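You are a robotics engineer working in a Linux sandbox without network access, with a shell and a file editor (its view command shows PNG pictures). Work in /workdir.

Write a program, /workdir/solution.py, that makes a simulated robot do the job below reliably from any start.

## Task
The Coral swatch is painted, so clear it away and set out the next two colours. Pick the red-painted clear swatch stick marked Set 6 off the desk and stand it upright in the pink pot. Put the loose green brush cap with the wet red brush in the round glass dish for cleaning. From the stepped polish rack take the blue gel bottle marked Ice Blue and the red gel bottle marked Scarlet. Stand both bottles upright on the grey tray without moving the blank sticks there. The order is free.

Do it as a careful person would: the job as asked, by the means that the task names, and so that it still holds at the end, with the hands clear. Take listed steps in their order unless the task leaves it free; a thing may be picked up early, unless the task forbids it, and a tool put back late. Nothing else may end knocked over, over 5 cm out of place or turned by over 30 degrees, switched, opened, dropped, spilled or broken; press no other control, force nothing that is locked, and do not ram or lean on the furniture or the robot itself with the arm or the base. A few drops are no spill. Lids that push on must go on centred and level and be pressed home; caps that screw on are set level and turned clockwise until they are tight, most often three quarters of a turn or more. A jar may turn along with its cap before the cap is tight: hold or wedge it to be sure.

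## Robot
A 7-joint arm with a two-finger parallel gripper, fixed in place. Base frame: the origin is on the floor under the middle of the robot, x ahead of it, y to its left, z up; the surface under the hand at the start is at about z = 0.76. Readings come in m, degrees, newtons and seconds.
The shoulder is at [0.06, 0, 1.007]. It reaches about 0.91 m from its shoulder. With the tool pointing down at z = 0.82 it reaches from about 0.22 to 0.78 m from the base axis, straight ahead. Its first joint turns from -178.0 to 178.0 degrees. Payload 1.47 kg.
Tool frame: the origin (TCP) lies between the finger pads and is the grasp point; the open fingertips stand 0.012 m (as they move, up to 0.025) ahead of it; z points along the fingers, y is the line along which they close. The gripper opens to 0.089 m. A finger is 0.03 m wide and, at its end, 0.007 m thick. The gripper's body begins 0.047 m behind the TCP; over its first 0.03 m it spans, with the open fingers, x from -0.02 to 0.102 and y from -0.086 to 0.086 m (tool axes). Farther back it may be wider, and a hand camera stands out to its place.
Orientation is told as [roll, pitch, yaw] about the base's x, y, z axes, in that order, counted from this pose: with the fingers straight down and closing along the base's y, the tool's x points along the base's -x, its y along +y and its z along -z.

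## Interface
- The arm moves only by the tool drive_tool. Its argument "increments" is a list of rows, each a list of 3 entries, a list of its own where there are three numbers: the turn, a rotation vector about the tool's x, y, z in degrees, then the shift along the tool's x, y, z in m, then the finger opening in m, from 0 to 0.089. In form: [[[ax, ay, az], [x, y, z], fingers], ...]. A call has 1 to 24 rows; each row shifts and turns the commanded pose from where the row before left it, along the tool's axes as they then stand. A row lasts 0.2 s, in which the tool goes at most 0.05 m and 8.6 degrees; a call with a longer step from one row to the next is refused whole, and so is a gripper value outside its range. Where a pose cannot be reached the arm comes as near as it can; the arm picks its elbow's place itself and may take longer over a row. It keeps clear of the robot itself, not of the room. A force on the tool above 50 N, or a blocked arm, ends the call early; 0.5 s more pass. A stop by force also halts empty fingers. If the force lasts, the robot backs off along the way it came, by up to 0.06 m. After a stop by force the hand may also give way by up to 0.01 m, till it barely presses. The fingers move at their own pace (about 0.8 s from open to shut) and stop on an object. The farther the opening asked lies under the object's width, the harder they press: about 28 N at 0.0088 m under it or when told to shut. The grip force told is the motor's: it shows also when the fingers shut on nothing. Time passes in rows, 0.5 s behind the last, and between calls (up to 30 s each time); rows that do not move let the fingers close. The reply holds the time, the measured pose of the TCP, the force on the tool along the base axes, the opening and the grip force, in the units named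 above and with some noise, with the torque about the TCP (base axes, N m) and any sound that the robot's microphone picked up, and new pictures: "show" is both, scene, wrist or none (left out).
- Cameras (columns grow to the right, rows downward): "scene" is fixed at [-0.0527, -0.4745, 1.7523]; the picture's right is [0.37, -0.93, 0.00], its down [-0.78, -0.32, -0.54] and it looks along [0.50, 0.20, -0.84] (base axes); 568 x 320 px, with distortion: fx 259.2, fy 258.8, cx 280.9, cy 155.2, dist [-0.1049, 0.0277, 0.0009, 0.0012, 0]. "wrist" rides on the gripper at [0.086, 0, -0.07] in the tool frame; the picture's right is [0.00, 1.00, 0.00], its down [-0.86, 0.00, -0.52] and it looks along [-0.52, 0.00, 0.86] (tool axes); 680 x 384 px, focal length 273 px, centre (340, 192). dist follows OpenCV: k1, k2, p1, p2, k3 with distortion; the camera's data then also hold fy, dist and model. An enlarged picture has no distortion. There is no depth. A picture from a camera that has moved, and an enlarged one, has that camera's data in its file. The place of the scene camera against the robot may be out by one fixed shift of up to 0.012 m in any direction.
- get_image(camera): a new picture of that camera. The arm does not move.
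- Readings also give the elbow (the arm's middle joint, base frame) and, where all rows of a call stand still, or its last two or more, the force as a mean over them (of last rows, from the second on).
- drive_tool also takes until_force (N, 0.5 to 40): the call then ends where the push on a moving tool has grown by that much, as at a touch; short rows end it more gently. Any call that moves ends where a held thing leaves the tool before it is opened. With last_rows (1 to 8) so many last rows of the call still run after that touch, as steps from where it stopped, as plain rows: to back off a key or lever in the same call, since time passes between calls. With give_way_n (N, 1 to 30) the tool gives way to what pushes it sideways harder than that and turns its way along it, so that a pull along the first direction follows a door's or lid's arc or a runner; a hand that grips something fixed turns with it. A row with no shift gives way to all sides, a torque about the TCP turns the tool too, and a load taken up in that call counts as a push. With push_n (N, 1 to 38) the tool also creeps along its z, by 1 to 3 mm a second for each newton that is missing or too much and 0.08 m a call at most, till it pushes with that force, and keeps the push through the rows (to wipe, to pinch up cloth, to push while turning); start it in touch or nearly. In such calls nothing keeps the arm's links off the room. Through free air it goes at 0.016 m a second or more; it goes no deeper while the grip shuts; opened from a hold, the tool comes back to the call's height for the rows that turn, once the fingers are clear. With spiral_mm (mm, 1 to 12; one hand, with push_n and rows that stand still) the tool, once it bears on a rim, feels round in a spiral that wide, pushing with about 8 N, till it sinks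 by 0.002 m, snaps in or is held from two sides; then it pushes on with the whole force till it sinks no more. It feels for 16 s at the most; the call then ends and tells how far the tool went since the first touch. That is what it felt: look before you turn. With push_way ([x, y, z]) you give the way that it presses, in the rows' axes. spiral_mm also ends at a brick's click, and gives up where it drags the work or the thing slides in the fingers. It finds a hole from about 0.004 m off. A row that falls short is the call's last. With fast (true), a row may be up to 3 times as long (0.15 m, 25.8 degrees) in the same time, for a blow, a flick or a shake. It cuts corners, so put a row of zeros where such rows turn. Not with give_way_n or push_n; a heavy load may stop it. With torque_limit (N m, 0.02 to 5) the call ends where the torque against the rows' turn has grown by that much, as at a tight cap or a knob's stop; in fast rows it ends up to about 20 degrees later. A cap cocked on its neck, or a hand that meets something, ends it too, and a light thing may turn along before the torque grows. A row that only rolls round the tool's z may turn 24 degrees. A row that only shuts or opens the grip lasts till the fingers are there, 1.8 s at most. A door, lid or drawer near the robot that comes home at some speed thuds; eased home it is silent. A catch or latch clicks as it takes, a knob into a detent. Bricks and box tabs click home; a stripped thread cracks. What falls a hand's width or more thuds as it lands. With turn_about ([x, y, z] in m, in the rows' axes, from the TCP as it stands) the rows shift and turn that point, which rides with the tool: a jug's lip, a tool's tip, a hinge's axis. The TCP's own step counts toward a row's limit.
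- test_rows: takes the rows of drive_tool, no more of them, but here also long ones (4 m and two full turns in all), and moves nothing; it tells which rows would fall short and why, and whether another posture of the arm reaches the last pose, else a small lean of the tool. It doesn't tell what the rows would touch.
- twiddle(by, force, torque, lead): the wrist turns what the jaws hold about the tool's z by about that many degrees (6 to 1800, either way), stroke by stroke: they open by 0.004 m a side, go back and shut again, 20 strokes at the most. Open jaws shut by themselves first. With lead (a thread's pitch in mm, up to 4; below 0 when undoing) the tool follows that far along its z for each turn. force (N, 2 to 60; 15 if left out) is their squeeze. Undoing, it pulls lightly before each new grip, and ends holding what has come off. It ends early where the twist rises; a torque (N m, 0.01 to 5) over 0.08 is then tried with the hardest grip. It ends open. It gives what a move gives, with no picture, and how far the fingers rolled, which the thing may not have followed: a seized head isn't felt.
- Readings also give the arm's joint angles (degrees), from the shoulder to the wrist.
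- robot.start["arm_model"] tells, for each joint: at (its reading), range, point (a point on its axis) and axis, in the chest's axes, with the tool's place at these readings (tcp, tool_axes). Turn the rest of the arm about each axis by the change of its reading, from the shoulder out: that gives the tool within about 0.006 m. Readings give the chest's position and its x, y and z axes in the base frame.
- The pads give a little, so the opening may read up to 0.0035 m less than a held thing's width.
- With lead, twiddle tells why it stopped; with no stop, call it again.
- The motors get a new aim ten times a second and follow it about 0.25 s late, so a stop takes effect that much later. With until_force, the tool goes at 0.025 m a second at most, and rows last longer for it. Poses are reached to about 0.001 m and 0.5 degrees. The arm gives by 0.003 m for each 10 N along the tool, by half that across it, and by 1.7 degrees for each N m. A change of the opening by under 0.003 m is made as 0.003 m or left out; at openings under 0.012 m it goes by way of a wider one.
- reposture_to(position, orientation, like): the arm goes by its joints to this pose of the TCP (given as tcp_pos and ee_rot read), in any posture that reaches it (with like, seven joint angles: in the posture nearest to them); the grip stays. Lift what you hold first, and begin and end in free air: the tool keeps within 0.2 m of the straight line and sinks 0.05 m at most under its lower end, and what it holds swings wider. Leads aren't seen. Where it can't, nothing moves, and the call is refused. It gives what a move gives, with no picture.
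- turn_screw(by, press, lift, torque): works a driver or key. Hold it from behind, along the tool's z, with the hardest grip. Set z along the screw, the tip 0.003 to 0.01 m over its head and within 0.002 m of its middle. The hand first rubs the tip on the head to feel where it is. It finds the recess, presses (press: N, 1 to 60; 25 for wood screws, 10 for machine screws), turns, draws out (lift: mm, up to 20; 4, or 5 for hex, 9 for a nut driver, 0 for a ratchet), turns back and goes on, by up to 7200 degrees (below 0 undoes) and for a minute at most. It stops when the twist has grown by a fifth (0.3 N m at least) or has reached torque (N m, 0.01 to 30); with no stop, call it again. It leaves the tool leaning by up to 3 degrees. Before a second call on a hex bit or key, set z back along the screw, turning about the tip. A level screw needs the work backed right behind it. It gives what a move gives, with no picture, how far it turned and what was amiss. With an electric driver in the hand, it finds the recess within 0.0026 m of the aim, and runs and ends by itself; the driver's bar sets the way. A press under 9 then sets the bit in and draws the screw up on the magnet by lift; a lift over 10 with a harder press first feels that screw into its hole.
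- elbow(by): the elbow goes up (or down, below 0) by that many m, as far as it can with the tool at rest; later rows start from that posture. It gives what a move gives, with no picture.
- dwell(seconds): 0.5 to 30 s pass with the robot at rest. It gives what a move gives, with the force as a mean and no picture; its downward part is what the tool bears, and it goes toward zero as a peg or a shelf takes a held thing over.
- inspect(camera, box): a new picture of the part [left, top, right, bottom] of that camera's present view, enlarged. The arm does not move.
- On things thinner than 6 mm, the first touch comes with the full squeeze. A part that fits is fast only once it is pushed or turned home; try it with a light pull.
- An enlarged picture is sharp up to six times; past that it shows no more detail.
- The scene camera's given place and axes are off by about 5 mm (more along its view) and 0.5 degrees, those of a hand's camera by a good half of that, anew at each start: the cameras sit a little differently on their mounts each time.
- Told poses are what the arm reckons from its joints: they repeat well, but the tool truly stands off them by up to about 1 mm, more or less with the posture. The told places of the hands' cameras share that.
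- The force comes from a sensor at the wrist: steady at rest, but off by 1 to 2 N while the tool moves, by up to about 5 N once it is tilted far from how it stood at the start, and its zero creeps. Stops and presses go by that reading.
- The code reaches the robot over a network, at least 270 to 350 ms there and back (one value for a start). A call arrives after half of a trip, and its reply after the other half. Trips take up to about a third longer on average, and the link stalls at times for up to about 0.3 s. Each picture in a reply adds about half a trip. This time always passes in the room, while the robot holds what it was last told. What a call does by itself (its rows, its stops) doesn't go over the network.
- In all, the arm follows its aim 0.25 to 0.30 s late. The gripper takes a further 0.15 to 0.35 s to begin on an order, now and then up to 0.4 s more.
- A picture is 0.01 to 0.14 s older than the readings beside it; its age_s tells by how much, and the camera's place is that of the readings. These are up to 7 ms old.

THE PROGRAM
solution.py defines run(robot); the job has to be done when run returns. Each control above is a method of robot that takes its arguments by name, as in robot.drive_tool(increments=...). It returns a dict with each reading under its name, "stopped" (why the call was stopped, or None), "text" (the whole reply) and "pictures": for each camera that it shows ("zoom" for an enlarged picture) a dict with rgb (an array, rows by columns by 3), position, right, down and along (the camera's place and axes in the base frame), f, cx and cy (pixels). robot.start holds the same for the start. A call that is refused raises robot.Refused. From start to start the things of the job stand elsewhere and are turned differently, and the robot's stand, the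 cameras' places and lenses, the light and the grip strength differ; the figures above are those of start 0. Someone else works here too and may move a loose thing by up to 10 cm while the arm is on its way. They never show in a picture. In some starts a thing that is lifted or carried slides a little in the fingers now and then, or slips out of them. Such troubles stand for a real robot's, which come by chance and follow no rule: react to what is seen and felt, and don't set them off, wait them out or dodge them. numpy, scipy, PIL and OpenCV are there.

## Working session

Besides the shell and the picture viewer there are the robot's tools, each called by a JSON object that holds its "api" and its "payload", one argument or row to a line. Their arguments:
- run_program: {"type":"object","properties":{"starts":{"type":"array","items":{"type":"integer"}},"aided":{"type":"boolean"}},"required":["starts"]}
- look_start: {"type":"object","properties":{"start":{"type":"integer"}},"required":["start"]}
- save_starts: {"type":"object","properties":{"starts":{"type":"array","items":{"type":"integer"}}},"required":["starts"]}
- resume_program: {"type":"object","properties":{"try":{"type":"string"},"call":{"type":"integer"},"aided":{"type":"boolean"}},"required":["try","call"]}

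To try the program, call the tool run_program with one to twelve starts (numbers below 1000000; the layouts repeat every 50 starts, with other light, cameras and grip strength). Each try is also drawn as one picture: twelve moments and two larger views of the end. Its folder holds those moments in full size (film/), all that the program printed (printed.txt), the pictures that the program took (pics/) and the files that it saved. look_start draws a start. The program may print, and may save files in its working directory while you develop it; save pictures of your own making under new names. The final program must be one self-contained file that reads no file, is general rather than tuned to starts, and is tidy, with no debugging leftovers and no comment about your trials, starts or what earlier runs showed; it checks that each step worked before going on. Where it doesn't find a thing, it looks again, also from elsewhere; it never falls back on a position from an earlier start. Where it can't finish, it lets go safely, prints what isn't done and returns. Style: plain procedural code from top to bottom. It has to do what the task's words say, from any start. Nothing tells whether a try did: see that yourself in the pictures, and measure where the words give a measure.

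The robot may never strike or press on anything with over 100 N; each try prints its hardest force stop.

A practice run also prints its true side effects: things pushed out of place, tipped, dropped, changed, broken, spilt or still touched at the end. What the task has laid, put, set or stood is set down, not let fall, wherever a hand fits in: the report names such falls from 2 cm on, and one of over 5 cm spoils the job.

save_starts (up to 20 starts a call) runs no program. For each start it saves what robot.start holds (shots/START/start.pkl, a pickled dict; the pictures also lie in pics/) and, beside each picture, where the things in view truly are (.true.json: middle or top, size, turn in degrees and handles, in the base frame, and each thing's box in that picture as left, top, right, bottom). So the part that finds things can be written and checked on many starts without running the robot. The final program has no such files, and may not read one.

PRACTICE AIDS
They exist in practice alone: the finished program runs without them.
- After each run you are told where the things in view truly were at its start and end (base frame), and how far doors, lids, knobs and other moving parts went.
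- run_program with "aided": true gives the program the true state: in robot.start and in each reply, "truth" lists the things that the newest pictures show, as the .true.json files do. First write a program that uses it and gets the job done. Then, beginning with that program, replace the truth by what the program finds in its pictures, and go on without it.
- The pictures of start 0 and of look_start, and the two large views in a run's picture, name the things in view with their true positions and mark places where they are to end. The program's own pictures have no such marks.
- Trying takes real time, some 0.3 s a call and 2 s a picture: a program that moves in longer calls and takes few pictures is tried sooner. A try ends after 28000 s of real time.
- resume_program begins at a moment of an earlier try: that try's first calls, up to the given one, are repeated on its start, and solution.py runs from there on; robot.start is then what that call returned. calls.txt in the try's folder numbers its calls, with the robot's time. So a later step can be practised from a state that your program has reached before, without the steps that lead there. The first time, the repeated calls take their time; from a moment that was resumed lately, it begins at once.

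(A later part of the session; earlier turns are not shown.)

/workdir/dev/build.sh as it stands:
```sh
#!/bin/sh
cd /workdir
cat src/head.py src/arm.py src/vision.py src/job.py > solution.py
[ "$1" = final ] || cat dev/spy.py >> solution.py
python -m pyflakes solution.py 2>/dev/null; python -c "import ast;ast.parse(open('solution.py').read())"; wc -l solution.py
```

{"api": "run_program", "payload": {
  "starts": [168,169,200,201,202,203,204,205,206,207,208,217],
  "aided": true
}}

```text
start 168: the program ran to its end; ended at 447 s after 264 calls; force stops 0; side effects: none; picture: runs/061_start168/film.png
truly, at the start (base frame, m): swatch stick middle [0.308, -0.27, 0.762], turned -25.0 degrees; brush pot middle [0.368, 0.083, 0.798], turned 132.0 degrees; gel polish bottle middle [0.84, 0.179, 0.785], turned -121.0 degrees; swatch tray top [0.58, -0.595, 0.763], turned -90.0 degrees; gel polish bottle middle [0.908, 0.138, 0.817], turned -106.0 degrees; brush cap middle [0.566, -0.336, 0.768], turned 16.0 degrees; glass dish middle [0.398, -0.541, 0.775], turned 39.0 degrees; emery board middle [0.5, 0.18, 0.762], turned -82.0 degrees; marker pen middle [0.501, -0.061, 0.766], turned 17.0 degrees; gel brush middle [0.543, 0.34, 0.764], turned -9.0 degrees
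truly, at the end (base frame, m): brush pot middle [0.367, 0.083, 0.798], turned 131.0 degrees; gel polish bottle middle [0.529, -0.634, 0.783], turned 172.0 degrees; swatch tray top [0.58, -0.595, 0.763], turned -90.0 degrees; gel polish bottle middle [0.528, -0.552, 0.783], turned -165.0 degrees; brush cap middle [0.4, -0.545, 0.783], turned 33.0 degrees; glass dish middle [0.398, -0.541, 0.775], turned 39.0 degrees; brush cap middle [0.528, -0.552, 0.797], turned -165.0 degrees; brush cap middle [0.529, -0.634, 0.797], turned 172.0 degrees; swatch stick middle [0.555, -0.597, 0.765], turned 86.0 degrees; swatch stick middle [0.582, -0.595, 0.765], turned 91.0 degrees; swatch tray middle [0.58, -0.595, 0.764], turned -90.0 degrees; swatch stick middle [0.609, -0.597, 0.765], turned 88.0 degrees; swatch stick middle [0.636, -0.595, 0.765], turned 93.0 degrees; brush cap middle [0.646, -0.421, 0.794], turned -89.0 degrees; brush cap middle [0.673, -0.42, 0.794], turned 3.0 degrees; cleanser pump middle [0.799, -0.58, 0.888], slid to -0.0 (shut 0.0, open 0.012)
truly, parts that move: gel polish box lid turns from 0 (shut) to 150 (open) degrees: -0 at the start, -0 to -0 on the way, -0 at the end; nail tip case lid turns from 0 (shut) to 115 (open) degrees: -0 at the start, -0 to -0 on the way, -0 at the end; ten second key slides from 0 (shut) to 2 (open) mm: -0 at the start, -0 to -0 on the way, -0 at the end; thirty second key slides from 0 (shut) to 2 (open) mm: -0 at the start, -0 to -0 on the way, -0 at the end; sixty second key slides from 0 (shut) to 2 (open) mm: -0 at the start, -0 to -0 on the way, -0 at the end; low heat key slides from 0 (shut) to 2 (open) mm: -0 at the start, -0 to -0 on the way, -0 at the end; cleanser pump slides from 0 (shut) to 12 (open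) mm: -0 at the start, -0 to -0 on the way, -0 at the end
Done: swatch stick upright in the pink pot.
Done: brush cap in the glass dish.
Done: Ice Blue bottle on the tray.
Done: Scarlet bottle on the tray.
t 446.7 pics 82 cpu 51 MB 177

start 169: the program ran to its end; ended at 434 s after 264 calls; force stops 0; side effects: none; picture: runs/061_start169/film.png
truly, at the start (base frame, m): swatch stick middle [0.424, -0.343, 0.762], turned -115.0 degrees; brush pot middle [0.312, 0.174, 0.798], turned 158.0 degrees; gel polish bottle middle [0.84, 0.129, 0.785], turned -121.0 degrees; swatch tray top [0.58, -0.645, 0.763], turned -90.0 degrees; gel polish bottle middle [0.908, 0.088, 0.817], turned -106.0 degrees; brush cap middle [0.566, -0.386, 0.768], turned 16.0 degrees; glass dish middle [0.299, -0.311, 0.775], turned 171.0 degrees; gel polish bottle middle [0.467, -0.418, 0.78], turned -88.0 degrees; marker cap middle [0.517, -0.162, 0.766], turned 17.0 degrees; marker pen middle [0.5, -0.111, 0.766], turned 17.0 degrees
truly, at the end (base frame, m): brush pot middle [0.312, 0.174, 0.798], turned 158.0 degrees; gel polish bottle middle [0.53, -0.687, 0.783], turned 173.0 degrees; swatch tray top [0.58, -0.645, 0.763], turned -90.0 degrees; gel polish bottle middle [0.526, -0.605, 0.783], turned -164.0 degrees; brush cap middle [0.303, -0.312, 0.783], turned 99.0 degrees; glass dish middle [0.299, -0.311, 0.775], turned 171.0 degrees; brush cap middle [0.526, -0.605, 0.797], turned -164.0 degrees; brush cap middle [0.53, -0.687, 0.797], turned 173.0 degrees; swatch stick middle [0.555, -0.647, 0.765], turned 86.0 degrees; swatch stick middle [0.582, -0.645, 0.765], turned 91.0 degrees; swatch tray middle [0.58, -0.645, 0.764], turned -90.0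 degrees; swatch stick middle [0.609, -0.647, 0.765], turned 88.0 degrees; swatch stick middle [0.636, -0.645, 0.765], turned 93.0 degrees; brush cap middle [0.646, -0.471, 0.794], turned -89.0 degrees; brush cap middle [0.673, -0.47, 0.794], turned 3.0 degrees; cleanser pump middle [0.799, -0.63, 0.888], slid to -0.0 (shut 0.0, open 0.012)
truly, parts that move: gel polish box lid turns from 0 (shut) to 150 (open) degrees: -0 at the start, -0 to -0 on the way, -0 at the end; nail tip case lid turns from 0 (shut) to 115 (open) degrees: -0 at the start, -0 to -0 on the way, -0 at the end; ten second key slides from 0 (shut) to 2 (open) mm: -0 at the start, -0 to -0 on the way, -0 at the end; thirty second key slides from 0 (shut) to 2 (open) mm: -0 at the start, -0 to -0 on the way, -0 at the end; sixty second key slides from 0 (shut) to 2 (open) mm: -0 at the start, -0 to -0 on the way, -0 at the end; low heat key slides from 0 (shut) to 2 (open) mm: -0 at the start, -0 to -0 on the way, -0 at the end; cleanser pump slides from 0 (shut) to 12 (open) mm: -0 at the start, -0 to -0 on the way, -0 at the end
Done: swatch stick upright in the pink pot.
Done: brush cap in the glass dish.
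Done: Ice Blue bottle on the tray.
Done: Scarlet bottle on the tray.
t 433.9 pics 82 cpu 52 MB 176

start 200: the program ran to its end; ended at 558 s after 323 calls; force stops 0; side effects: none; picture: runs/061_start200/film.png
truly, at the start (base frame, m): swatch stick middle [0.367, -0.412, 0.762], turned -35.0 degrees; brush pot middle [0.348, -0.155, 0.798], turned -78.0 degrees; swatch tray top [0.58, -0.645, 0.763], turned -90.0 degrees; gel polish bottle middle [0.908, 0.088, 0.817], turned -106.0 degrees; brush cap middle [0.566, -0.386, 0.768], turned 16.0 degrees; glass dish middle [0.294, -0.673, 0.775], turned 95.0 degrees; marker pen middle [0.501, -0.111, 0.766], turned 17.0 degrees; marker cap middle [0.517, -0.162, 0.766], turned 17.0 degrees; gel polish bottle middle [0.486, -0.307, 0.78], turned -139.0 degrees; gel polish box lid middle [0.614, -0.108, 0.779], turned to -0.0 degrees (shut 0.0, open 150.0); gel polish box middle [0.616, -0.107, 0.769], turned -72.0 degrees
truly, at the end (base frame, m): brush pot middle [0.348, -0.155, 0.798], turned -79.0 degrees; gel polish bottle middle [0.527, -0.685, 0.783], turned 173.0 degrees; swatch tray top [0.58, -0.645, 0.763], turned -90.0 degrees; gel polish bottle middle [0.526, -0.604, 0.783], turned -164.0 degrees; brush cap middle [0.295, -0.677, 0.783], turned 20.0 degrees; glass dish middle [0.294, -0.674, 0.775], turned 95.0 degrees; brush cap middle [0.526, -0.604, 0.797], turned -164.0 degrees; brush cap middle [0.527, -0.685, 0.797], turned 173.0 degrees; swatch stick middle [0.555, -0.647, 0.765], turned 86.0 degrees; swatch stick middle [0.582, -0.645, 0.765], turned 91.0 degrees; swatch tray middle [0.58, -0.645, 0.764], turned -90.0 degrees; swatch stick middle [0.609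, -0.647, 0.765], turned 88.0 degrees; swatch stick middle [0.636, -0.645, 0.765], turned 93.0 degrees; brush cap middle [0.646, -0.471, 0.794], turned -89.0 degrees; brush cap middle [0.673, -0.469, 0.794], turned 3.0 degrees; cleanser pump middle [0.799, -0.63, 0.888], slid to -0.0 (shut 0.0, open 0.012)
truly, parts that move: gel polish box lid turns from 0 (shut) to 150 (open) degrees: -0 at the start, -0 to -0 on the way, -0 at the end; nail tip case lid turns from 0 (shut) to 115 (open) degrees: -0 at the start, -0 to -0 on the way, -0 at the end; ten second key slides from 0 (shut) to 2 (open) mm: -0 at the start, -0 to -0 on the way, -0 at the end; thirty second key slides from 0 (shut) to 2 (open) mm: -0 at the start, -0 to -0 on the way, -0 at the end; sixty second key slides from 0 (shut) to 2 (open) mm: -0 at the start, -0 to -0 on the way, -0 at the end; low heat key slides from 0 (shut) to 2 (open) mm: -0 at the start, -0 to -0 on the way, -0 at the end; cleanser pump slides from 0 (shut) to 12 (open) mm: -0 at the start, -0 to -0 on the way, -0 at the end; small foam drawer slides from 0 (shut) to 115 (open) mm: 0 at the start, 0 to 0 on the way, 0 at the end
Setback with the swatch stick: the swatch stick has been moved.
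Done: swatch stick upright in the pink pot.
Done: brush cap in the glass dish.
Done: Ice Blue bottle on the tray.
Done: Scarlet bottle on the tray.
t 558.0 pics 93 cpu 62 MB 179

start 201: the program ran to its end; ended at 439 s after 265 calls; force stops 0; side effects: none; picture: runs/061_start201/film.png
truly, at the start (base frame, m): swatch stick middle [0.25, -0.305, 0.762], turned -113.0 degrees; brush pot middle [0.312, 0.091, 0.798], turned -99.0 degrees; gel polish bottle middle [0.84, 0.179, 0.785], turned -121.0 degrees; swatch tray top [0.58, -0.595, 0.763], turned -90.0 degrees; brush cap middle [0.566, -0.336, 0.768], turned 16.0 degrees; glass dish middle [0.338, -0.572, 0.775], turned -35.0 degrees; gel polish bottle middle [0.511, -0.25, 0.78], turned -3.0 degrees
truly, at the end (base frame, m): brush pot middle [0.312, 0.091, 0.798], turned -99.0 degrees; gel polish bottle middle [0.528, -0.636, 0.783], turned 173.0 degrees; swatch tray top [0.58, -0.595, 0.763], turned -90.0 degrees; gel polish bottle middle [0.527, -0.553, 0.783], turned -165.0 degrees; brush cap middle [0.34, -0.575, 0.782], turned 27.0 degrees; glass dish middle [0.338, -0.572, 0.775], turned -35.0 degrees; brush cap middle [0.527, -0.553, 0.797], turned -165.0 degrees; brush cap middle [0.528, -0.636, 0.797], turned 173.0 degrees; swatch stick middle [0.555, -0.597, 0.765], turned 86.0 degrees; swatch stick middle [0.582, -0.595, 0.765], turned 91.0 degrees; swatch tray middle [0.58, -0.595, 0.764], turned -90.0 degrees; swatch stick middle [0.609, -0.597, 0.765], turned 88.0 degrees; swatch stick middle [0.636, -0.595, 0.765], turned 93.0 degrees; brush cap middle [0.646, -0.421, 0.794], turned -89.0 degrees; brush cap middle [0.673, -0.42, 0.794], turned 3.0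 degrees; cleanser pump middle [0.799, -0.58, 0.888], slid to -0.0 (shut 0.0, open 0.012)
truly, parts that move: gel polish box lid turns from 0 (shut) to 150 (open) degrees: -0 at the start, -0 to -0 on the way, -0 at the end; nail tip case lid turns from 0 (shut) to 115 (open) degrees: -0 at the start, -0 to -0 on the way, -0 at the end; ten second key slides from 0 (shut) to 2 (open) mm: -0 at the start, -0 to -0 on the way, -0 at the end; thirty second key slides from 0 (shut) to 2 (open) mm: -0 at the start, -0 to -0 on the way, -0 at the end; sixty second key slides from 0 (shut) to 2 (open) mm: -0 at the start, -0 to -0 on the way, -0 at the end; low heat key slides from 0 (shut) to 2 (open) mm: -0 at the start, -0 to -0 on the way, -0 at the end; cleanser pump slides from 0 (shut) to 12 (open) mm: -0 at the start, -0 to -0 on the way, -0 at the end
Done: swatch stick upright in the pink pot.
Done: brush cap in the glass dish.
Done: Ice Blue bottle on the tray.
Done: Scarlet bottle on the tray.
t 439.2 pics 82 cpu 50 MB 177

start 202: the program ran to its end; ended at 430 s after 265 calls; force stops 0; side effects: none; picture: runs/061_start202/film.png
truly, at the start (base frame, m): swatch stick middle [0.361, -0.22, 0.762], turned -22.0 degrees; brush pot middle [0.35, -0.04, 0.798], turned 111.0 degrees; gel polish bottle middle [0.84, 0.179, 0.785], turned -121.0 degrees; swatch tray top [0.58, -0.595, 0.763], turned -90.0 degrees; gel polish bottle middle [0.908, 0.138, 0.817], turned -106.0 degrees; brush cap middle [0.566, -0.336, 0.768], turned 16.0 degrees; glass dish middle [0.403, -0.383, 0.775], turned 176.0 degrees; gel polish bottle middle [0.515, -0.191, 0.78], turned -37.0 degrees
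truly, at the end (base frame, m): brush pot middle [0.35, -0.04, 0.798], turned 111.0 degrees; gel polish bottle middle [0.533, -0.641, 0.783], turned 174.0 degrees; swatch tray top [0.58, -0.595, 0.763], turned -90.0 degrees; gel polish bottle middle [0.527, -0.554, 0.783], turned -165.0 degrees; brush cap middle [0.407, -0.385, 0.783], turned 40.0 degrees; glass dish middle [0.403, -0.383, 0.775], turned 176.0 degrees; brush cap middle [0.527, -0.554, 0.797], turned -165.0 degrees; brush cap middle [0.533, -0.641, 0.797], turned 174.0 degrees; swatch stick middle [0.555, -0.597, 0.765], turned 86.0 degrees; swatch stick middle [0.582, -0.595, 0.765], turned 91.0 degrees; swatch tray middle [0.58, -0.595, 0.764], turned -90.0 degrees; swatch stick middle [0.609, -0.597, 0.765], turned 88.0 degrees; swatch stick middle [0.636, -0.595, 0.765], turned 93.0 degrees; brush cap middle [0.646, -0.421, 0.794], turned -89.0 degrees; brush cap middle [0.673, -0.42, 0.794], turned 3.0 degrees; cleanser pump middle [0.799, -0.58, 0.888], slid to -0.0 (shut 0.0, open 0.012)
truly, parts that move: gel polish box lid turns from 0 (shut) to 150 (open) degrees: -0 at the start, -0 to -0 on the way, -0 at the end; nail tip case lid turns from 0 (shut) to 115 (open) degrees: -0 at the start, -0 to -0 on the way, -0 at the end; ten second key slides from 0 (shut) to 2 (open) mm: -0 at the start, -0 to -0 on the way, -0 at the end; thirty second key slides from 0 (shut) to 2 (open) mm: -0 at the start, -0 to -0 on the way, -0 at the end; sixty second key slides from 0 (shut) to 2 (open) mm: -0 at the start, -0 to -0 on the way, -0 at the end; low heat key slides from 0 (shut) to 2 (open) mm: -0 at the start, -0 to -0 on the way, -0 at the end; cleanser pump slides from 0 (shut) to 12 (open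) mm: -0 at the start, -0 to -0 on the way, -0 at the end
Done: swatch stick upright in the pink pot.
Done: brush cap in the glass dish.
Done: Ice Blue bottle on the tray.
Done: Scarlet bottle on the tray.
t 430.0 pics 82 cpu 52 MB 179

start 203: the program ran to its end; ended at 407 s after 261 calls; force stops 0; side effects: none; picture: runs/061_start203/film.png
truly, at the start (base frame, m): swatch stick middle [0.367, -0.164, 0.762], turned 101.0 degrees; brush pot middle [0.246, -0.028, 0.798], turned -140.0 degrees; gel polish bottle middle [0.84, 0.179, 0.785], turned -121.0 degrees; swatch tray top [0.58, -0.595, 0.763], turned -90.0 degrees; gel polish bottle middle [0.908, 0.138, 0.817], turned -106.0 degrees; brush cap middle [0.566, -0.336, 0.768], turned 16.0 degrees; glass dish middle [0.406, -0.464, 0.775], turned -162.0 degrees; emery board middle [0.5, 0.18, 0.762], turned -82.0 degrees; marker pen middle [0.501, -0.061, 0.766], turned 17.0 degrees; gel brush middle [0.543, 0.34, 0.764], turned -9.0 degrees
truly, at the end (base frame, m): brush pot middle [0.245, -0.028, 0.798], turned -141.0 degrees; gel polish bottle middle [0.527, -0.635, 0.783], turned 172.0 degrees; swatch tray top [0.58, -0.595, 0.763], turned -90.0 degrees; gel polish bottle middle [0.528, -0.553, 0.783], turned -165.0 degrees; brush cap middle [0.408, -0.467, 0.782], turned 37.0 degrees; glass dish middle [0.406, -0.464, 0.775], turned -162.0 degrees; brush cap middle [0.528, -0.553, 0.797], turned -165.0 degrees; brush cap middle [0.527, -0.635, 0.797], turned 172.0 degrees; swatch stick middle [0.555, -0.597, 0.765], turned 86.0 degrees; swatch stick middle [0.582, -0.595, 0.765], turned 91.0 degrees; swatch tray middle [0.58, -0.595, 0.764], turned -90.0 degrees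; swatch stick middle [0.609, -0.597, 0.765], turned 88.0 degrees; swatch stick middle [0.636, -0.595, 0.765], turned 93.0 degrees; brush cap middle [0.646, -0.421, 0.794], turned -89.0 degrees; brush cap middle [0.673, -0.42, 0.794], turned 3.0 degrees; gel polish bottle middle [0.535, -0.411, 0.78], turned -101.0 degrees
truly, parts that move: gel polish box lid turns from 0 (shut) to 150 (open) degrees: -0 at the start, -0 to -0 on the way, -0 at the end; nail tip case lid turns from 0 (shut) to 115 (open) degrees: -0 at the start, -0 to -0 on the way, -0 at the end; ten second key slides from 0 (shut) to 2 (open) mm: -0 at the start, -0 to -0 on the way, -0 at the end; thirty second key slides from 0 (shut) to 2 (open) mm: -0 at the start, -0 to -0 on the way, -0 at the end; sixty second key slides from 0 (shut) to 2 (open) mm: -0 at the start, -0 to -0 on the way, -0 at the end; low heat key slides from 0 (shut) to 2 (open) mm: -0 at the start, -0 to -0 on the way, -0 at the end; cleanser pump slides from 0 (shut) to 12 (open) mm: -0 at the start, -0 to -0 on the way, -0 at the end
Done: swatch stick upright in the pink pot.
Done: brush cap in the glass dish.
Done: Ice Blue bottle on the tray.
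Done: Scarlet bottle on the tray.
t 406.7 pics 82 cpu 50 MB 179

start 204: the program ran to its end; ended at 436 s after 270 calls; force stops 0; side effects: none; picture: runs/061_start204/film.png
truly, at the start (base frame, m): brush pot middle [0.422, -0.017, 0.798], turned 96.0 degrees; gel polish bottle middle [0.84, 0.179, 0.785], turned -121.0 degrees; swatch tray top [0.58, -0.595, 0.763], turned -90.0 degrees; gel polish bottle middle [0.908, 0.138, 0.817], turned -106.0 degrees; brush cap middle [0.566, -0.336, 0.768], turned 16.0 degrees; glass dish middle [0.447, -0.623, 0.775], turned 7.0 degrees; marker pen middle [0.501, -0.061, 0.766], turned 17.0 degrees; emery board middle [0.5, 0.18, 0.762], turned -82.0 degrees; marker cap middle [0.517, -0.112, 0.766], turned 17.0 degrees; gel polish bottle middle [0.478, -0.177, 0.78], turned 98.0 degrees; gel polish box lid middle [0.614, -0.058, 0.779], turned to -0.0 degrees (shut 0.0, open 150.0); gel polish box middle [0.616, -0.057, 0.769], turned -72.0 degrees; mixing cup middle [0.679, -0.039, 0.768], turned -90.0 degrees; nail buffer middle [0.708, -0.052, 0.779], turned -87.0 degrees
truly, at the end (base frame, m): brush pot middle [0.422, -0.017, 0.798], turned 96.0 degrees; gel polish bottle middle [0.529, -0.635, 0.783], turned 172.0 degrees; swatch tray top [0.58, -0.595, 0.763], turned -90.0 degrees; gel polish bottle middle [0.527, -0.557, 0.783], turned -165.0 degrees; brush cap middle [0.448, -0.626, 0.783], turned 37.0 degrees; glass dish middle [0.447, -0.623, 0.775], turned 7.0 degrees; brush cap middle [0.527, -0.557, 0.797], turned -165.0 degrees; brush cap middle [0.529, -0.635, 0.797], turned 172.0 degrees; swatch stick middle [0.555, -0.597, 0.765], turned 86.0 degrees; swatch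 stick middle [0.582, -0.595, 0.765], turned 91.0 degrees; swatch tray middle [0.58, -0.595, 0.764], turned -90.0 degrees; swatch stick middle [0.609, -0.597, 0.765], turned 88.0 degrees; swatch stick middle [0.636, -0.595, 0.765], turned 93.0 degrees; brush cap middle [0.646, -0.421, 0.794], turned -89.0 degrees; brush cap middle [0.673, -0.42, 0.794], turned 3.0 degrees; cleanser pump middle [0.799, -0.58, 0.888], slid to -0.0 (shut 0.0, open 0.012)
truly, parts that move: gel polish box lid turns from 0 (shut) to 150 (open) degrees: -0 at the start, -0 to -0 on the way, -0 at the end; nail tip case lid turns from 0 (shut) to 115 (open) degrees: -0 at the start, -0 to -0 on the way, -0 at the end; ten second key slides from 0 (shut) to 2 (open) mm: -0 at the start, -0 to -0 on the way, -0 at the end; thirty second key slides from 0 (shut) to 2 (open) mm: -0 at the start, -0 to -0 on the way, -0 at the end; sixty second key slides from 0 (shut) to 2 (open) mm: -0 at the start, -0 to -0 on the way, -0 at the end; low heat key slides from 0 (shut) to 2 (open) mm: -0 at the start, -0 to -0 on the way, -0 at the end; cleanser pump slides from 0 (shut) to 12 (open) mm: -0 at the start, -0 to -0 on the way, -0 at the end
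Done: swatch stick upright in the pink pot.
Done: brush cap in the glass dish.
Done: Ice Blue bottle on the tray.
Done: Scarlet bottle on the tray.
t 435.9 pics 82 cpu 53 MB 178

start 205: the program ran to its end; ended at 479 s after 287 calls; force stops 0; side effects: none; picture: runs/061_start205/film.png
truly, at the start (base frame, m): brush pot middle [0.42, -0.076, 0.798], turned -173.0 degrees; gel polish bottle middle [0.84, 0.179, 0.785], turned -121.0 degrees; swatch tray top [0.58, -0.595, 0.763], turned -90.0 degrees; brush cap middle [0.566, -0.336, 0.768], turned 16.0 degrees; glass dish middle [0.252, -0.579, 0.775], turned 142.0 degrees; marker cap middle [0.517, -0.112, 0.766], turned 17.0 degrees; gel polish bottle middle [0.532, -0.471, 0.78], turned 136.0 degrees; brush cap middle [0.646, -0.421, 0.794], turned -89.0 degrees; marker pen middle [0.501, -0.061, 0.766], turned 17.0 degrees; brush cap middle [0.673, -0.419, 0.794], turned 3.0 degrees; base coat bottle middle [0.646, -0.421, 0.78], turned -89.0 degrees; business card middle [0.667, -0.346, 0.76], turned -120.0 degrees; low heat key middle [0.757, -0.221, 0.851], slid to -0.0 (shut 0.0, open 0.002); top coat bottle middle [0.673, -0.419, 0.78], turned 3.0 degrees; ten second key middle [0.751, -0.161, 0.851], slid to -0.0 (shut 0.0, open 0.002); gel polish box lid middle [0.614, -0.058, 0.779], turned to -0.0 degrees (shut 0.0, open 150.0)
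truly, at the end (base frame, m): brush pot middle [0.42, -0.076, 0.798], turned -173.0 degrees; gel polish bottle middle [0.528, -0.634, 0.783], turned 172.0 degrees; swatch tray top [0.58, -0.595, 0.763], turned -90.0 degrees; gel polish bottle middle [0.526, -0.553, 0.783], turned -165.0 degrees; brush cap middle [0.254, -0.583, 0.783], turned 22.0 degrees; glass dish middle [0.252, -0.58, 0.775], turned 142.0 degrees; brush cap middle [0.526, -0.553, 0.797], turned -165.0 degrees; brush cap middle [0.528, -0.634, 0.797], turned 172.0 degrees; swatch stick middle [0.555, -0.597, 0.765], turned 86.0 degrees; swatch stick middle [0.582, -0.595, 0.765], turned 91.0 degrees; swatch tray middle [0.58, -0.595, 0.764], turned -90.0 degrees; swatch stick middle [0.609, -0.597, 0.765], turned 88.0 degrees; gel polish bottle middle [0.532, -0.471, 0.78], turned 136.0 degrees; swatch stick middle [0.636, -0.595, 0.765], turned 93.0 degrees; brush cap middle [0.646, -0.421, 0.794], turned -89.0 degrees; brush cap middle [0.673, -0.419, 0.794], turned 3.0 degrees
truly, parts that move: low heat key slides from 0 (shut) to 2 (open) mm: -0 at the start, -0 to -0 on the way, -0 at the end; ten second key slides from 0 (shut) to 2 (open) mm: -0 at the start, -0 to -0 on the way, -0 at the end; gel polish box lid turns from 0 (shut) to 150 (open) degrees: -0 at the start, -0 to -0 on the way, -0 at the end; nail tip case lid turns from 0 (shut) to 115 (open) degrees: -0 at the start, -0 to -0 on the way, -0 at the end; thirty second key slides from 0 (shut) to 2 (open) mm: -0 at the start, -0 to -0 on the way, -0 at the end; sixty second key slides from 0 (shut) to 2 (open) mm: -0 at the start, -0 to -0 on the way, -0 at the end; cleanser pump slides from 0 (shut) to 12 (open) mm: -0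 at the start, -0 to -0 on the way, -0 at the end
Done: swatch stick upright in the pink pot.
Done: brush cap in the glass dish.
Done: Ice Blue bottle on the tray.
Done: Scarlet bottle on the tray.
t 478.4 pics 86 cpu 56 MB 179

start 206: the program ran to its end; ended at 435 s after 271 calls; force stops 0; side effects: none; picture: runs/061_start206/film.png
truly, at the start (base frame, m): swatch stick middle [0.358, -0.372, 0.762], turned 171.0 degrees; brush pot middle [0.288, -0.048, 0.798], turned -81.0 degrees; gel polish bottle middle [0.84, 0.179, 0.785], turned -121.0 degrees; swatch tray top [0.58, -0.595, 0.763], turned -90.0 degrees; gel polish bottle middle [0.908, 0.138, 0.817], turned -106.0 degrees; brush cap middle [0.566, -0.336, 0.768], turned 16.0 degrees; glass dish middle [0.272, -0.543, 0.775], turned 130.0 degrees; marker pen middle [0.501, -0.061, 0.766], turned 17.0 degrees; marker cap middle [0.517, -0.112, 0.766], turned 17.0 degrees; gel polish box lid middle [0.614, -0.058, 0.779], turned to -0.0 degrees (shut 0.0, open 150.0); gel polish box middle [0.616, -0.057, 0.769], turned -72.0 degrees; ten second key middle [0.751, -0.161, 0.851], slid to -0.0 (shut 0.0, open 0.002); mixing cup middle [0.679, -0.038, 0.768], turned -90.0 degrees
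truly, at the end (base frame, m): brush pot middle [0.288, -0.048, 0.798], turned -81.0 degrees; gel polish bottle middle [0.532, -0.635, 0.783], turned 173.0 degrees; swatch tray top [0.58, -0.595, 0.763], turned -90.0 degrees; gel polish bottle middle [0.527, -0.553, 0.783], turned -165.0 degrees; brush cap middle [0.273, -0.547, 0.783], turned 23.0 degrees; glass dish middle [0.272, -0.543, 0.775], turned 130.0 degrees; brush cap middle [0.527, -0.553, 0.797], turned -165.0 degrees; brush cap middle [0.532, -0.635, 0.797], turned 173.0 degrees; swatch stick middle [0.555, -0.597, 0.765], turned 86.0 degrees; swatch stick middle [0.582, -0.595, 0.765], turned 91.0 degrees; swatch tray middle [0.58, -0.595, 0.764], turned -90.0 degrees; swatch stick middle [0.609, -0.597, 0.765], turned 88.0 degrees; swatch stick middle [0.636, -0.595, 0.765], turned 93.0 degrees; brush cap middle [0.646, -0.421, 0.794], turned -89.0 degrees; brush cap middle [0.673, -0.419, 0.794], turned 3.0 degrees; cleanser pump middle [0.799, -0.58, 0.888], slid to -0.0 (shut 0.0, open 0.012)
truly, parts that move: gel polish box lid turns from 0 (shut) to 150 (open) degrees: -0 at the start, -0 to -0 on the way, -0 at the end; ten second key slides from 0 (shut) to 2 (open) mm: -0 at the start, -0 to -0 on the way, -0 at the end; nail tip case lid turns from 0 (shut) to 115 (open) degrees: -0 at the start, -0 to -0 on the way, -0 at the end; thirty second key slides from 0 (shut) to 2 (open) mm: -0 at the start, -0 to -0 on the way, -0 at the end; sixty second key slides from 0 (shut) to 2 (open) mm: -0 at the start, -0 to -0 on the way, -0 at the end; low heat key slides from 0 (shut) to 2 (open) mm: -0 at the start, -0 to -0 on the way, -0 at the end; cleanser pump slides from 0 (shut) to 12 (open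) mm: -0 at the start, -0 to -0 on the way, -0 at the end
Done: swatch stick upright in the pink pot.
Done: brush cap in the glass dish.
Done: Ice Blue bottle on the tray.
Done: Scarlet bottle on the tray.
t 434.7 pics 82 cpu 51 MB 177

start 207: the program ran to its end; ended at 539 s after 341 calls; force stops 0; side effects: none; picture: runs/061_start207/film.png
truly, at the start (base frame, m): swatch stick middle [0.289, -0.117, 0.762], turned 57.0 degrees; brush pot middle [0.393, -0.016, 0.798], turned -81.0 degrees; gel polish bottle middle [0.84, 0.179, 0.785], turned -121.0 degrees; swatch tray top [0.58, -0.595, 0.763], turned -90.0 degrees; gel polish bottle middle [0.908, 0.138, 0.817], turned -106.0 degrees; brush cap middle [0.566, -0.336, 0.768], turned 16.0 degrees; glass dish middle [0.456, -0.283, 0.775], turned 96.0 degrees; gel polish bottle middle [0.512, -0.436, 0.78], turned 118.0 degrees
truly, at the end (base frame, m): brush pot middle [0.393, -0.016, 0.798], turned -81.0 degrees; gel polish bottle middle [0.527, -0.635, 0.783], turned 172.0 degrees; swatch tray top [0.58, -0.595, 0.763], turned -90.0 degrees; gel polish bottle middle [0.526, -0.552, 0.783], turned -165.0 degrees; brush cap middle [0.461, -0.282, 0.782], turned 88.0 degrees; glass dish middle [0.457, -0.282, 0.775], turned 98.0 degrees; brush cap middle [0.526, -0.552, 0.797], turned -165.0 degrees; brush cap middle [0.527, -0.635, 0.797], turned 172.0 degrees; swatch stick middle [0.555, -0.597, 0.765], turned 86.0 degrees; swatch stick middle [0.582, -0.595, 0.765], turned 91.0 degrees; swatch tray middle [0.58, -0.595, 0.764], turned -90.0 degrees; swatch stick middle [0.609, -0.597, 0.765], turned 88.0 degrees; swatch stick middle [0.636, -0.595, 0.765], turned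 93.0 degrees; brush cap middle [0.646, -0.421, 0.794], turned -89.0 degrees; gel polish bottle middle [0.512, -0.436, 0.78], turned 118.0 degrees; brush cap middle [0.673, -0.42, 0.794], turned 3.0 degrees
truly, parts that move: gel polish box lid turns from 0 (shut) to 150 (open) degrees: -0 at the start, -0 to -0 on the way, -0 at the end; nail tip case lid turns from 0 (shut) to 115 (open) degrees: -0 at the start, -0 to -0 on the way, -0 at the end; ten second key slides from 0 (shut) to 2 (open) mm: -0 at the start, -0 to -0 on the way, -0 at the end; thirty second key slides from 0 (shut) to 2 (open) mm: -0 at the start, -0 to -0 on the way, -0 at the end; sixty second key slides from 0 (shut) to 2 (open) mm: -0 at the start, -0 to -0 on the way, -0 at the end; low heat key slides from 0 (shut) to 2 (open) mm: -0 at the start, -0 to -0 on the way, -0 at the end; cleanser pump slides from 0 (shut) to 12 (open) mm: -0 at the start, -0 to -0 on the way, -0 at the end
Setback with the swatch stick: the swatch stick has been moved.
Done: swatch stick upright in the pink pot.
Done: brush cap in the glass dish.
Done: Ice Blue bottle on the tray.
Done: Scarlet bottle on the tray.
t 538.8 pics 92 cpu 60 MB 182

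start 208: the program ran to its end; ended at 507 s after 306 calls; force stops 0; side effects: none; picture: runs/061_start208/film.png
truly, at the start (base frame, m): swatch stick middle [0.411, -0.094, 0.762], turned 101.0 degrees; brush pot middle [0.332, 0.022, 0.798], turned 121.0 degrees; gel polish bottle middle [0.84, 0.179, 0.785], turned -121.0 degrees; swatch tray top [0.58, -0.595, 0.763], turned -90.0 degrees; gel polish bottle middle [0.908, 0.138, 0.817], turned -106.0 degrees; brush cap middle [0.566, -0.336, 0.768], turned 16.0 degrees; glass dish middle [0.392, -0.492, 0.775], turned 25.0 degrees; marker pen middle [0.501, -0.061, 0.766], turned 17.0 degrees; emery board middle [0.5, 0.18, 0.762], turned -82.0 degrees; marker cap middle [0.517, -0.112, 0.766], turned 17.0 degrees; gel polish box lid middle [0.614, -0.058, 0.779], turned to -0.0 degrees (shut 0.0, open 150.0); gel polish box middle [0.616, -0.057, 0.769], turned -72.0 degrees; gel polish bottle middle [0.5, -0.241, 0.78], turned 163.0 degrees; mixing cup middle [0.679, -0.039, 0.768], turned -90.0 degrees
truly, at the end (base frame, m): brush pot middle [0.332, 0.022, 0.798], turned 121.0 degrees; gel polish bottle middle [0.526, -0.638, 0.783], turned 172.0 degrees; swatch tray top [0.58, -0.595, 0.763], turned -90.0 degrees; gel polish bottle middle [0.526, -0.554, 0.783], turned -165.0 degrees; brush cap middle [0.394, -0.496, 0.783], turned 32.0 degrees; glass dish middle [0.392, -0.493, 0.775], turned 26.0 degrees; brush cap middle [0.526, -0.554, 0.797], turned -165.0 degrees; brush cap middle [0.526, -0.638, 0.797], turned 172.0 degrees; swatch stick middle [0.555, -0.597, 0.765], turned 86.0 degrees; swatch stick middle [0.582, -0.595, 0.765], turned 91.0 degrees; swatch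 tray middle [0.58, -0.595, 0.764], turned -90.0 degrees; swatch stick middle [0.609, -0.597, 0.765], turned 88.0 degrees; swatch stick middle [0.636, -0.595, 0.765], turned 93.0 degrees; brush cap middle [0.646, -0.421, 0.794], turned -89.0 degrees; brush cap middle [0.673, -0.42, 0.794], turned 3.0 degrees; cleanser pump middle [0.799, -0.58, 0.888], slid to -0.0 (shut 0.0, open 0.012)
truly, parts that move: gel polish box lid turns from 0 (shut) to 150 (open) degrees: -0 at the start, -0 to -0 on the way, -0 at the end; nail tip case lid turns from 0 (shut) to 115 (open) degrees: -0 at the start, -0 to -0 on the way, -0 at the end; ten second key slides from 0 (shut) to 2 (open) mm: -0 at the start, -0 to -0 on the way, -0 at the end; thirty second key slides from 0 (shut) to 2 (open) mm: -0 at the start, -0 to -0 on the way, -0 at the end; sixty second key slides from 0 (shut) to 2 (open) mm: -0 at the start, -0 to -0 on the way, -0 at the end; low heat key slides from 0 (shut) to 2 (open) mm: -0 at the start, -0 to -0 on the way, -0 at the end; cleanser pump slides from 0 (shut) to 12 (open) mm: -0 at the start, -0 to -0 on the way, -0 at the end
Done: swatch stick upright in the pink pot.
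Done: brush cap in the glass dish.
Done: Ice Blue bottle on the tray.
Done: Scarlet bottle on the tray.
t 506.5 pics 86 cpu 54 MB 177

start 217: the program ran to its end; ended at 491 s after 314 calls; force stops 0; side effects: none; picture: runs/061_start217/film.png
truly, at the start (base frame, m): swatch stick middle [0.373, -0.153, 0.762], turned 168.0 degrees; brush pot middle [0.243, 0.02, 0.798], turned 22.0 degrees; gel polish bottle middle [0.84, 0.179, 0.785], turned -121.0 degrees; swatch tray top [0.58, -0.595, 0.763], turned -90.0 degrees; gel polish bottle middle [0.908, 0.138, 0.817], turned -106.0 degrees; brush cap middle [0.566, -0.336, 0.768], turned 16.0 degrees; glass dish middle [0.301, -0.237, 0.775], turned 73.0 degrees; emery board middle [0.5, 0.18, 0.762], turned -82.0 degrees; marker pen middle [0.501, -0.061, 0.766], turned 17.0 degrees; marker cap middle [0.517, -0.112, 0.766], turned 17.0 degrees; gel polish box lid middle [0.614, -0.058, 0.779], turned to -0.0 degrees (shut 0.0, open 150.0); gel brush middle [0.543, 0.34, 0.764], turned -9.0 degrees; gel polish box middle [0.616, -0.057, 0.769], turned -72.0 degrees
truly, at the end (base frame, m): brush pot middle [0.244, 0.021, 0.798], turned 22.0 degrees; gel polish bottle middle [0.532, -0.635, 0.783], turned 173.0 degrees; swatch tray top [0.58, -0.595, 0.763], turned -90.0 degrees; gel polish bottle middle [0.526, -0.555, 0.783], turned -165.0 degrees; brush cap middle [0.303, -0.234, 0.782], turned 135.0 degrees; glass dish middle [0.301, -0.237, 0.775], turned 73.0 degrees; brush cap middle [0.526, -0.555, 0.797], turned -165.0 degrees; brush cap middle [0.532, -0.635, 0.797], turned 173.0 degrees; swatch stick middle [0.555, -0.597, 0.765], turned 86.0 degrees; swatch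 stick middle [0.582, -0.595, 0.765], turned 91.0 degrees; swatch tray middle [0.58, -0.595, 0.764], turned -90.0 degrees; swatch stick middle [0.609, -0.597, 0.765], turned 88.0 degrees; swatch stick middle [0.636, -0.595, 0.765], turned 93.0 degrees; gel polish bottle middle [0.534, -0.451, 0.78], turned -104.0 degrees; brush cap middle [0.646, -0.421, 0.794], turned -89.0 degrees; brush cap middle [0.673, -0.42, 0.794], turned 3.0 degrees
truly, parts that move: gel polish box lid turns from 0 (shut) to 150 (open) degrees: -0 at the start, -0 to -0 on the way, -0 at the end; nail tip case lid turns from 0 (shut) to 115 (open) degrees: -0 at the start, -0 to -0 on the way, -0 at the end; ten second key slides from 0 (shut) to 2 (open) mm: -0 at the start, -0 to -0 on the way, -0 at the end; thirty second key slides from 0 (shut) to 2 (open) mm: -0 at the start, -0 to -0 on the way, -0 at the end; sixty second key slides from 0 (shut) to 2 (open) mm: -0 at the start, -0 to -0 on the way, -0 at the end; low heat key slides from 0 (shut) to 2 (open) mm: -0 at the start, -0 to -0 on the way, -0 at the end; cleanser pump slides from 0 (shut) to 12 (open) mm: -0 at the start, -0 to -0 on the way, -0 at the end
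Setback with the swatch stick: the swatch stick is no longer in sight.
Done: swatch stick upright in the pink pot.
Done: brush cap in the glass dish.
Done: Ice Blue bottle on the tray.
Done: Scarlet bottle on the tray.
t 490.8 pics 88 cpu 60 MB 183
```

```bash
cd /workdir; python dev/sm.py '061_*' | grep -v inhand; for r in runs/061_*; do echo $r $(grep "< find_stick_in_pot" $r/log.txt | tail -1 | sed 's/.*TRUE//; s/cpu.*//'); done
```

```text
061_start168 po0.62 di0.83 st0.89 ca0.83 tr0.79 bl0.75 re0.78 | pinch_0.066_52@c49 foot27,1,77 foot27,-1,77 lean11(0.82) lean11(0.81)
061_start169 po0.60 di0.81 st0.96 ca0.79 tr0.76 bl0.73 re0.74 | pinch_0.066_52@c49 foot27,-1,78 foot26,-2,76 lean12(0.83) lean12(0.85)
061_start200 po0.60 di0.81 st0.87 ca0.83 tr0.81 bl0.72 re0.72 | slide_stick@c49 pinch_0.045_25_0@c49 left_the_tool@c69 pinch_0.066_45@c84 recover_stick@c92 pinch_0.066_52@c108 foot27,2,77 foot28,-0,78 lean12(0.85) lean12(0.84)
061_start201 po0.62 di0.86 st0.96 ca0.81 tr0.77 bl0.75 re0.78 | pinch_0.066_52@c49 foot27,0,78 foot26,-1,76 lean13(0.83) lean13(0.84)
061_start202 po0.62 di0.81 st0.93 ca0.80 tr0.76 bl0.70! re0.75 | pinch_0.066_52@c49 foot27,1,77 foot27,0,77 lean12(0.86) lean12(0.86)
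061_start203 po0.51 di0.83 st0.96 ca0.79 tr0.82 bl0.79 re0.79 | pinch_0.066_52@c49 foot26,0,77 foot26,-1,77 lean11(0.79) lean10(0.80)
061_start204 po0.63 di0.84 st0.83 ca0.80 tr0.73 bl0.73 re0.73 | pinch_0.066_45@c49 left_the_tool@c69 foot32,-2,70 foot33,-1,71 lean14(0.86) lean13(0.87)
061_start205 po0.64 di0.85 st0.95 ca0.80 tr0.71 bl0.75 re0.75 | slide_stick@c49 pinch_0.045_25_180@c49 pinch_0.066_52@c76 foot27,-0,77 foot27,1,77 lean12(0.82) lean12(0.83)
061_start206 po0.62 di0.83 st0.91 ca0.79 tr0.68 bl0.71 re0.72 | pinch_0.066_52@c49 left_the_tool@c69 foot27,2,77 foot26,2,76 lean12(0.80) lean11(0.83)
061_start207 po0.62 di0.85 st0.88 ca0.79 tr0.80 bl0.75 re0.76 | slide_stick@c49 pinch_0.045_25_180@c49 recover_stick@c57 slide_stick@c73 pinch_0.045_25_0@c73 pinch_0.066_52@c128 foot26,0,77 foot26,-2,76 lean12(0.84) lean11(0.85)
061_start208 po0.61 di0.79 st0.96 ca0.81 tr0.72 bl0.70 re0.72 | slide_stick@c49 pinch_0.045_25_0@c49 pinch_0.066_52@c76 left_the_tool@c88 left_the_tool@c97 foot26,2,77 foot26,2,76 lean11(0.85) lean11(0.84)
061_start217 po0.58 di0.76 st0.95!! ca0.78 tr0.71 bl0.71 re0.71 | slide_stick@c49 pinch_0.045_25_180@c49 recover_stick@c58 pinch_0.066_45@c74 foot32,1,71 foot30,0,69 lean12(0.85) lean12(0.85)
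runs/061_start168 [0.344, 0.08, 0.814] yaw -175.0 tilt 81
runs/061_start169 [0.292, 0.163, 0.814] yaw -161.0 tilt 81
runs/061_start200 [0.328, -0.144, 0.814] yaw 162.0 tilt 80
runs/061_start201 [0.292, 0.081, 0.813] yaw -148.0 tilt 79
runs/061_start202 [0.328, -0.035, 0.814] yaw 160.0 tilt 80
runs/061_start203 [0.223, -0.021, 0.814] yaw 165.0 tilt 82
runs/061_start204 [0.4, -0.018, 0.813] yaw -171.0 tilt 79
runs/061_start205 [0.398, -0.072, 0.814] yaw 179.0 tilt 80
runs/061_start206 [0.266, -0.041, 0.814] yaw 162.0 tilt 81
runs/061_start207 [0.37, -0.013, 0.814] yaw 172.0 tilt 81
runs/061_start208 [0.309, 0.021, 0.814] yaw 178.0 tilt 81
runs/061_start217 [0.22, 0.021, 0.814] yaw -176.0 tilt 81
```

View /workdir/runs/061_start207/film.png

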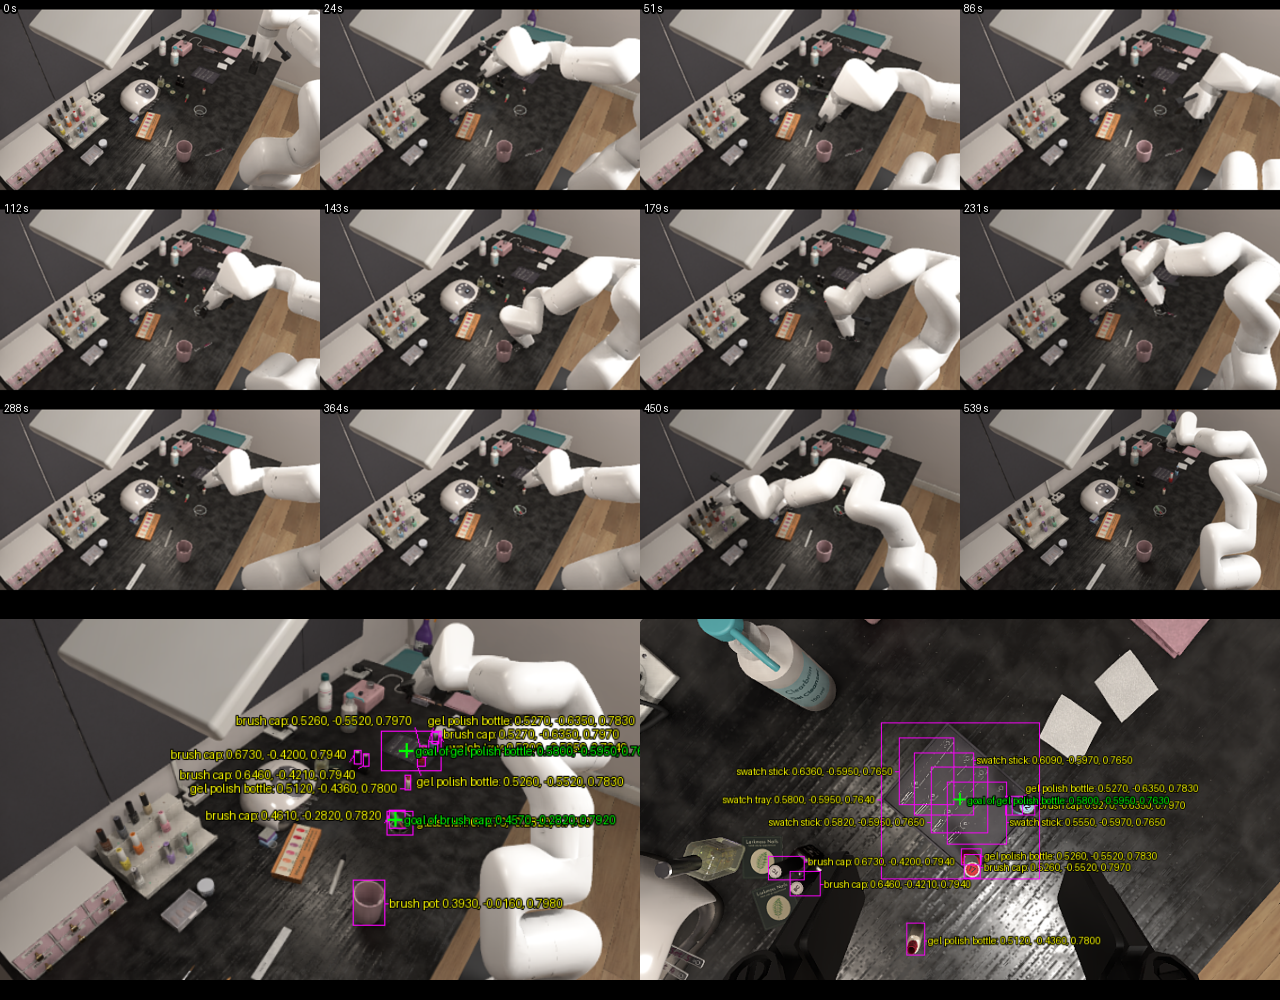

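```bash
cd /workdir; sh dev/build.sh final; python -m pycodestyle --max-line-length=120 solution.py 2>&1 | head; python -m pyflakes solution.py; grep -n -E "truth|open\(|pickle|imwrite|start [0-9]|run [0-9]|TODO|debug" solution.py; grep -n "#" solution.py | grep -v -E '^\d*:\s*"' | cut -c1-150; grep -n -B3 -A2 "^# -----" solution.py | grep -v "^--$" | head -80; md5sum solution.py
```

```text
1359 solution.py
python3.13: No module named pycodestyle
1235:def lay_in_the_open(name, clutter):
1269:        lay_in_the_open(name, clutter)
11:# Lengths are in metres and angles in degrees; heights of things are counted from the desk.
15:# The hand, in the tool frame.
19:CORNER = np.array([-0.0155, 0.0, TIP])  # the fingertips' corner away from the camera
20:WIDE_CORNER = np.array([-0.0155, 0.0, 0.0165])  # the same with the fingers wide apart
25:# The height at which the empty hand travels, and the pace for a light grip.
29:# The mast on the robot's stand, and how far the elbow may go toward it.
33:# The things of the job.
39:FLOOR = 0.004  # of the pot, the dish and the tray
45:RIGHTING = (0.044, 0, -30)  # reach, twist and lean of the grasp that stands a lying bottle up
48:# The marking "Set 6" on the stick, one character to a square millimetre, with the stick's foot to the right.
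50:        "   +##+.       +.        .#+  ",
51:        "  .#+.    ..   ++.      .##.  ",
52:        "  .#+    +##..+##+      +#+   ",
53:        "   .#+  .#+++.+#.      .###+. ",
54:        "    .#+ ##+++ ++       +#.+#+ ",
55:        " .. .#+.#+..  ++       #+ +#. ",
56:        " +++##. ++++..##+.     ####+  ",
60:arm = {}  # the arm's model
61:now = {}  # the newest readings and pictures, the commanded pose and the state of the work
62:lens = {"shift": np.zeros(3), "gain": np.ones(3, np.float32)}  # corrections for the hand's camera
63:seen = {}  # where each thing was last seen
74:# ---------------------------------------------------------------- geometry
108:# ---------------------------------------------------------------- the arm's reach
229:# ---------------------------------------------------------------- moving
280:        # Rows count along the tool's axes, so a small error of its orientation adds up over a long way.
366:# ---------------------------------------------------------------- pictures
382:    over_green = np.where(raw["rgb"][..., 2] > 240, level, 2 * (blue - green))  # not told where blue is overexposed
474:# ---------------------------------------------------------------- finding the things
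477:    cells = np.array([[" .+#".index(cell) for cell in line] for line in MARK], float)
511:# How each thing looks from above, with x along its heading: the height, size and window of that view, the headings
512:# that differ, the score that is proof, and its shape in each channel with the contrast that counts as faint.
687:# ---------------------------------------------------------------- looking
822:    # The sight lines meet on the body's upper side, some 4 mm over its axis.
838:# ---------------------------------------------------------------- holding
901:# ---------------------------------------------------------------- the swatch stick
1102:# ---------------------------------------------------------------- the brush cap
1159:# ---------------------------------------------------------------- the bottles
1195:    # Where a neighbour is in the way, only the thin ends of the fingers go beside the cap.
1290:        # Just clear of the rack's lip, or of the row in front, and straight out of the rack.
1327:# ---------------------------------------------------------------- the job
1353:    # What was done earlier has to hold still, and what failed gets another go.
71-    """A thing was not found although the whole desk was searched anew."""
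72-
73-
74:# ---------------------------------------------------------------- geometry
75-
76-def turn(vector):
105-    return turn(UP * np.radians(heading)) @ turn([0, -np.radians(lean), 0]) @ np.diag([1.0, -1.0, -1.0])
106-
107-
108:# ---------------------------------------------------------------- the arm's reach
109-
110-def outward(point):
226-    return min(gaps)
227-
228-
229:# ---------------------------------------------------------------- moving
230-
231-def note(reply):
363-        follow(stage, **pace)
364-
365-
366:# ---------------------------------------------------------------- pictures
367-
368-def prepare(raw):
471-        lens["shift"] = axes @ shift
472-
473-
474:# ---------------------------------------------------------------- finding the things
475-
476-def mark_shape(x, y):
684-    return (grid + UP * tops[..., None])[(tops > 0) & ~beyond_desk]
685-
686-
687:# ---------------------------------------------------------------- looking
688-
689-def snapshot():
835-    return now["clutter"][keep]
836-
837-
838:# ---------------------------------------------------------------- holding
839-
840-def holding():
898-        release(min(now["width"] + 0.012, OPEN), UP * 0.03)
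899-
900-
901:# ---------------------------------------------------------------- the swatch stick
902-
903-def pinch_pose(stick, reach, lean, twist=0):
1099-    return bool(found) and found["lean"] < 28
1100-
1101-
1102:# ---------------------------------------------------------------- the brush cap
1103-
1104-def dish_approach(heading, lean):
1156-    return True
1157-
1158-
1159:# ---------------------------------------------------------------- the bottles
1160-
1161-def choose_spot(name, picture):
1324-    return stands_on_tray(name)
1325-
1326-
1327:# ---------------------------------------------------------------- the job
1328-
1329-def attempt(name, action, is_done, placed):
3afdf127db4bc2c60df45ac757cc9b47  solution.py
python3.13: No module named pyflakes
grep: warning: stray \ before d
```

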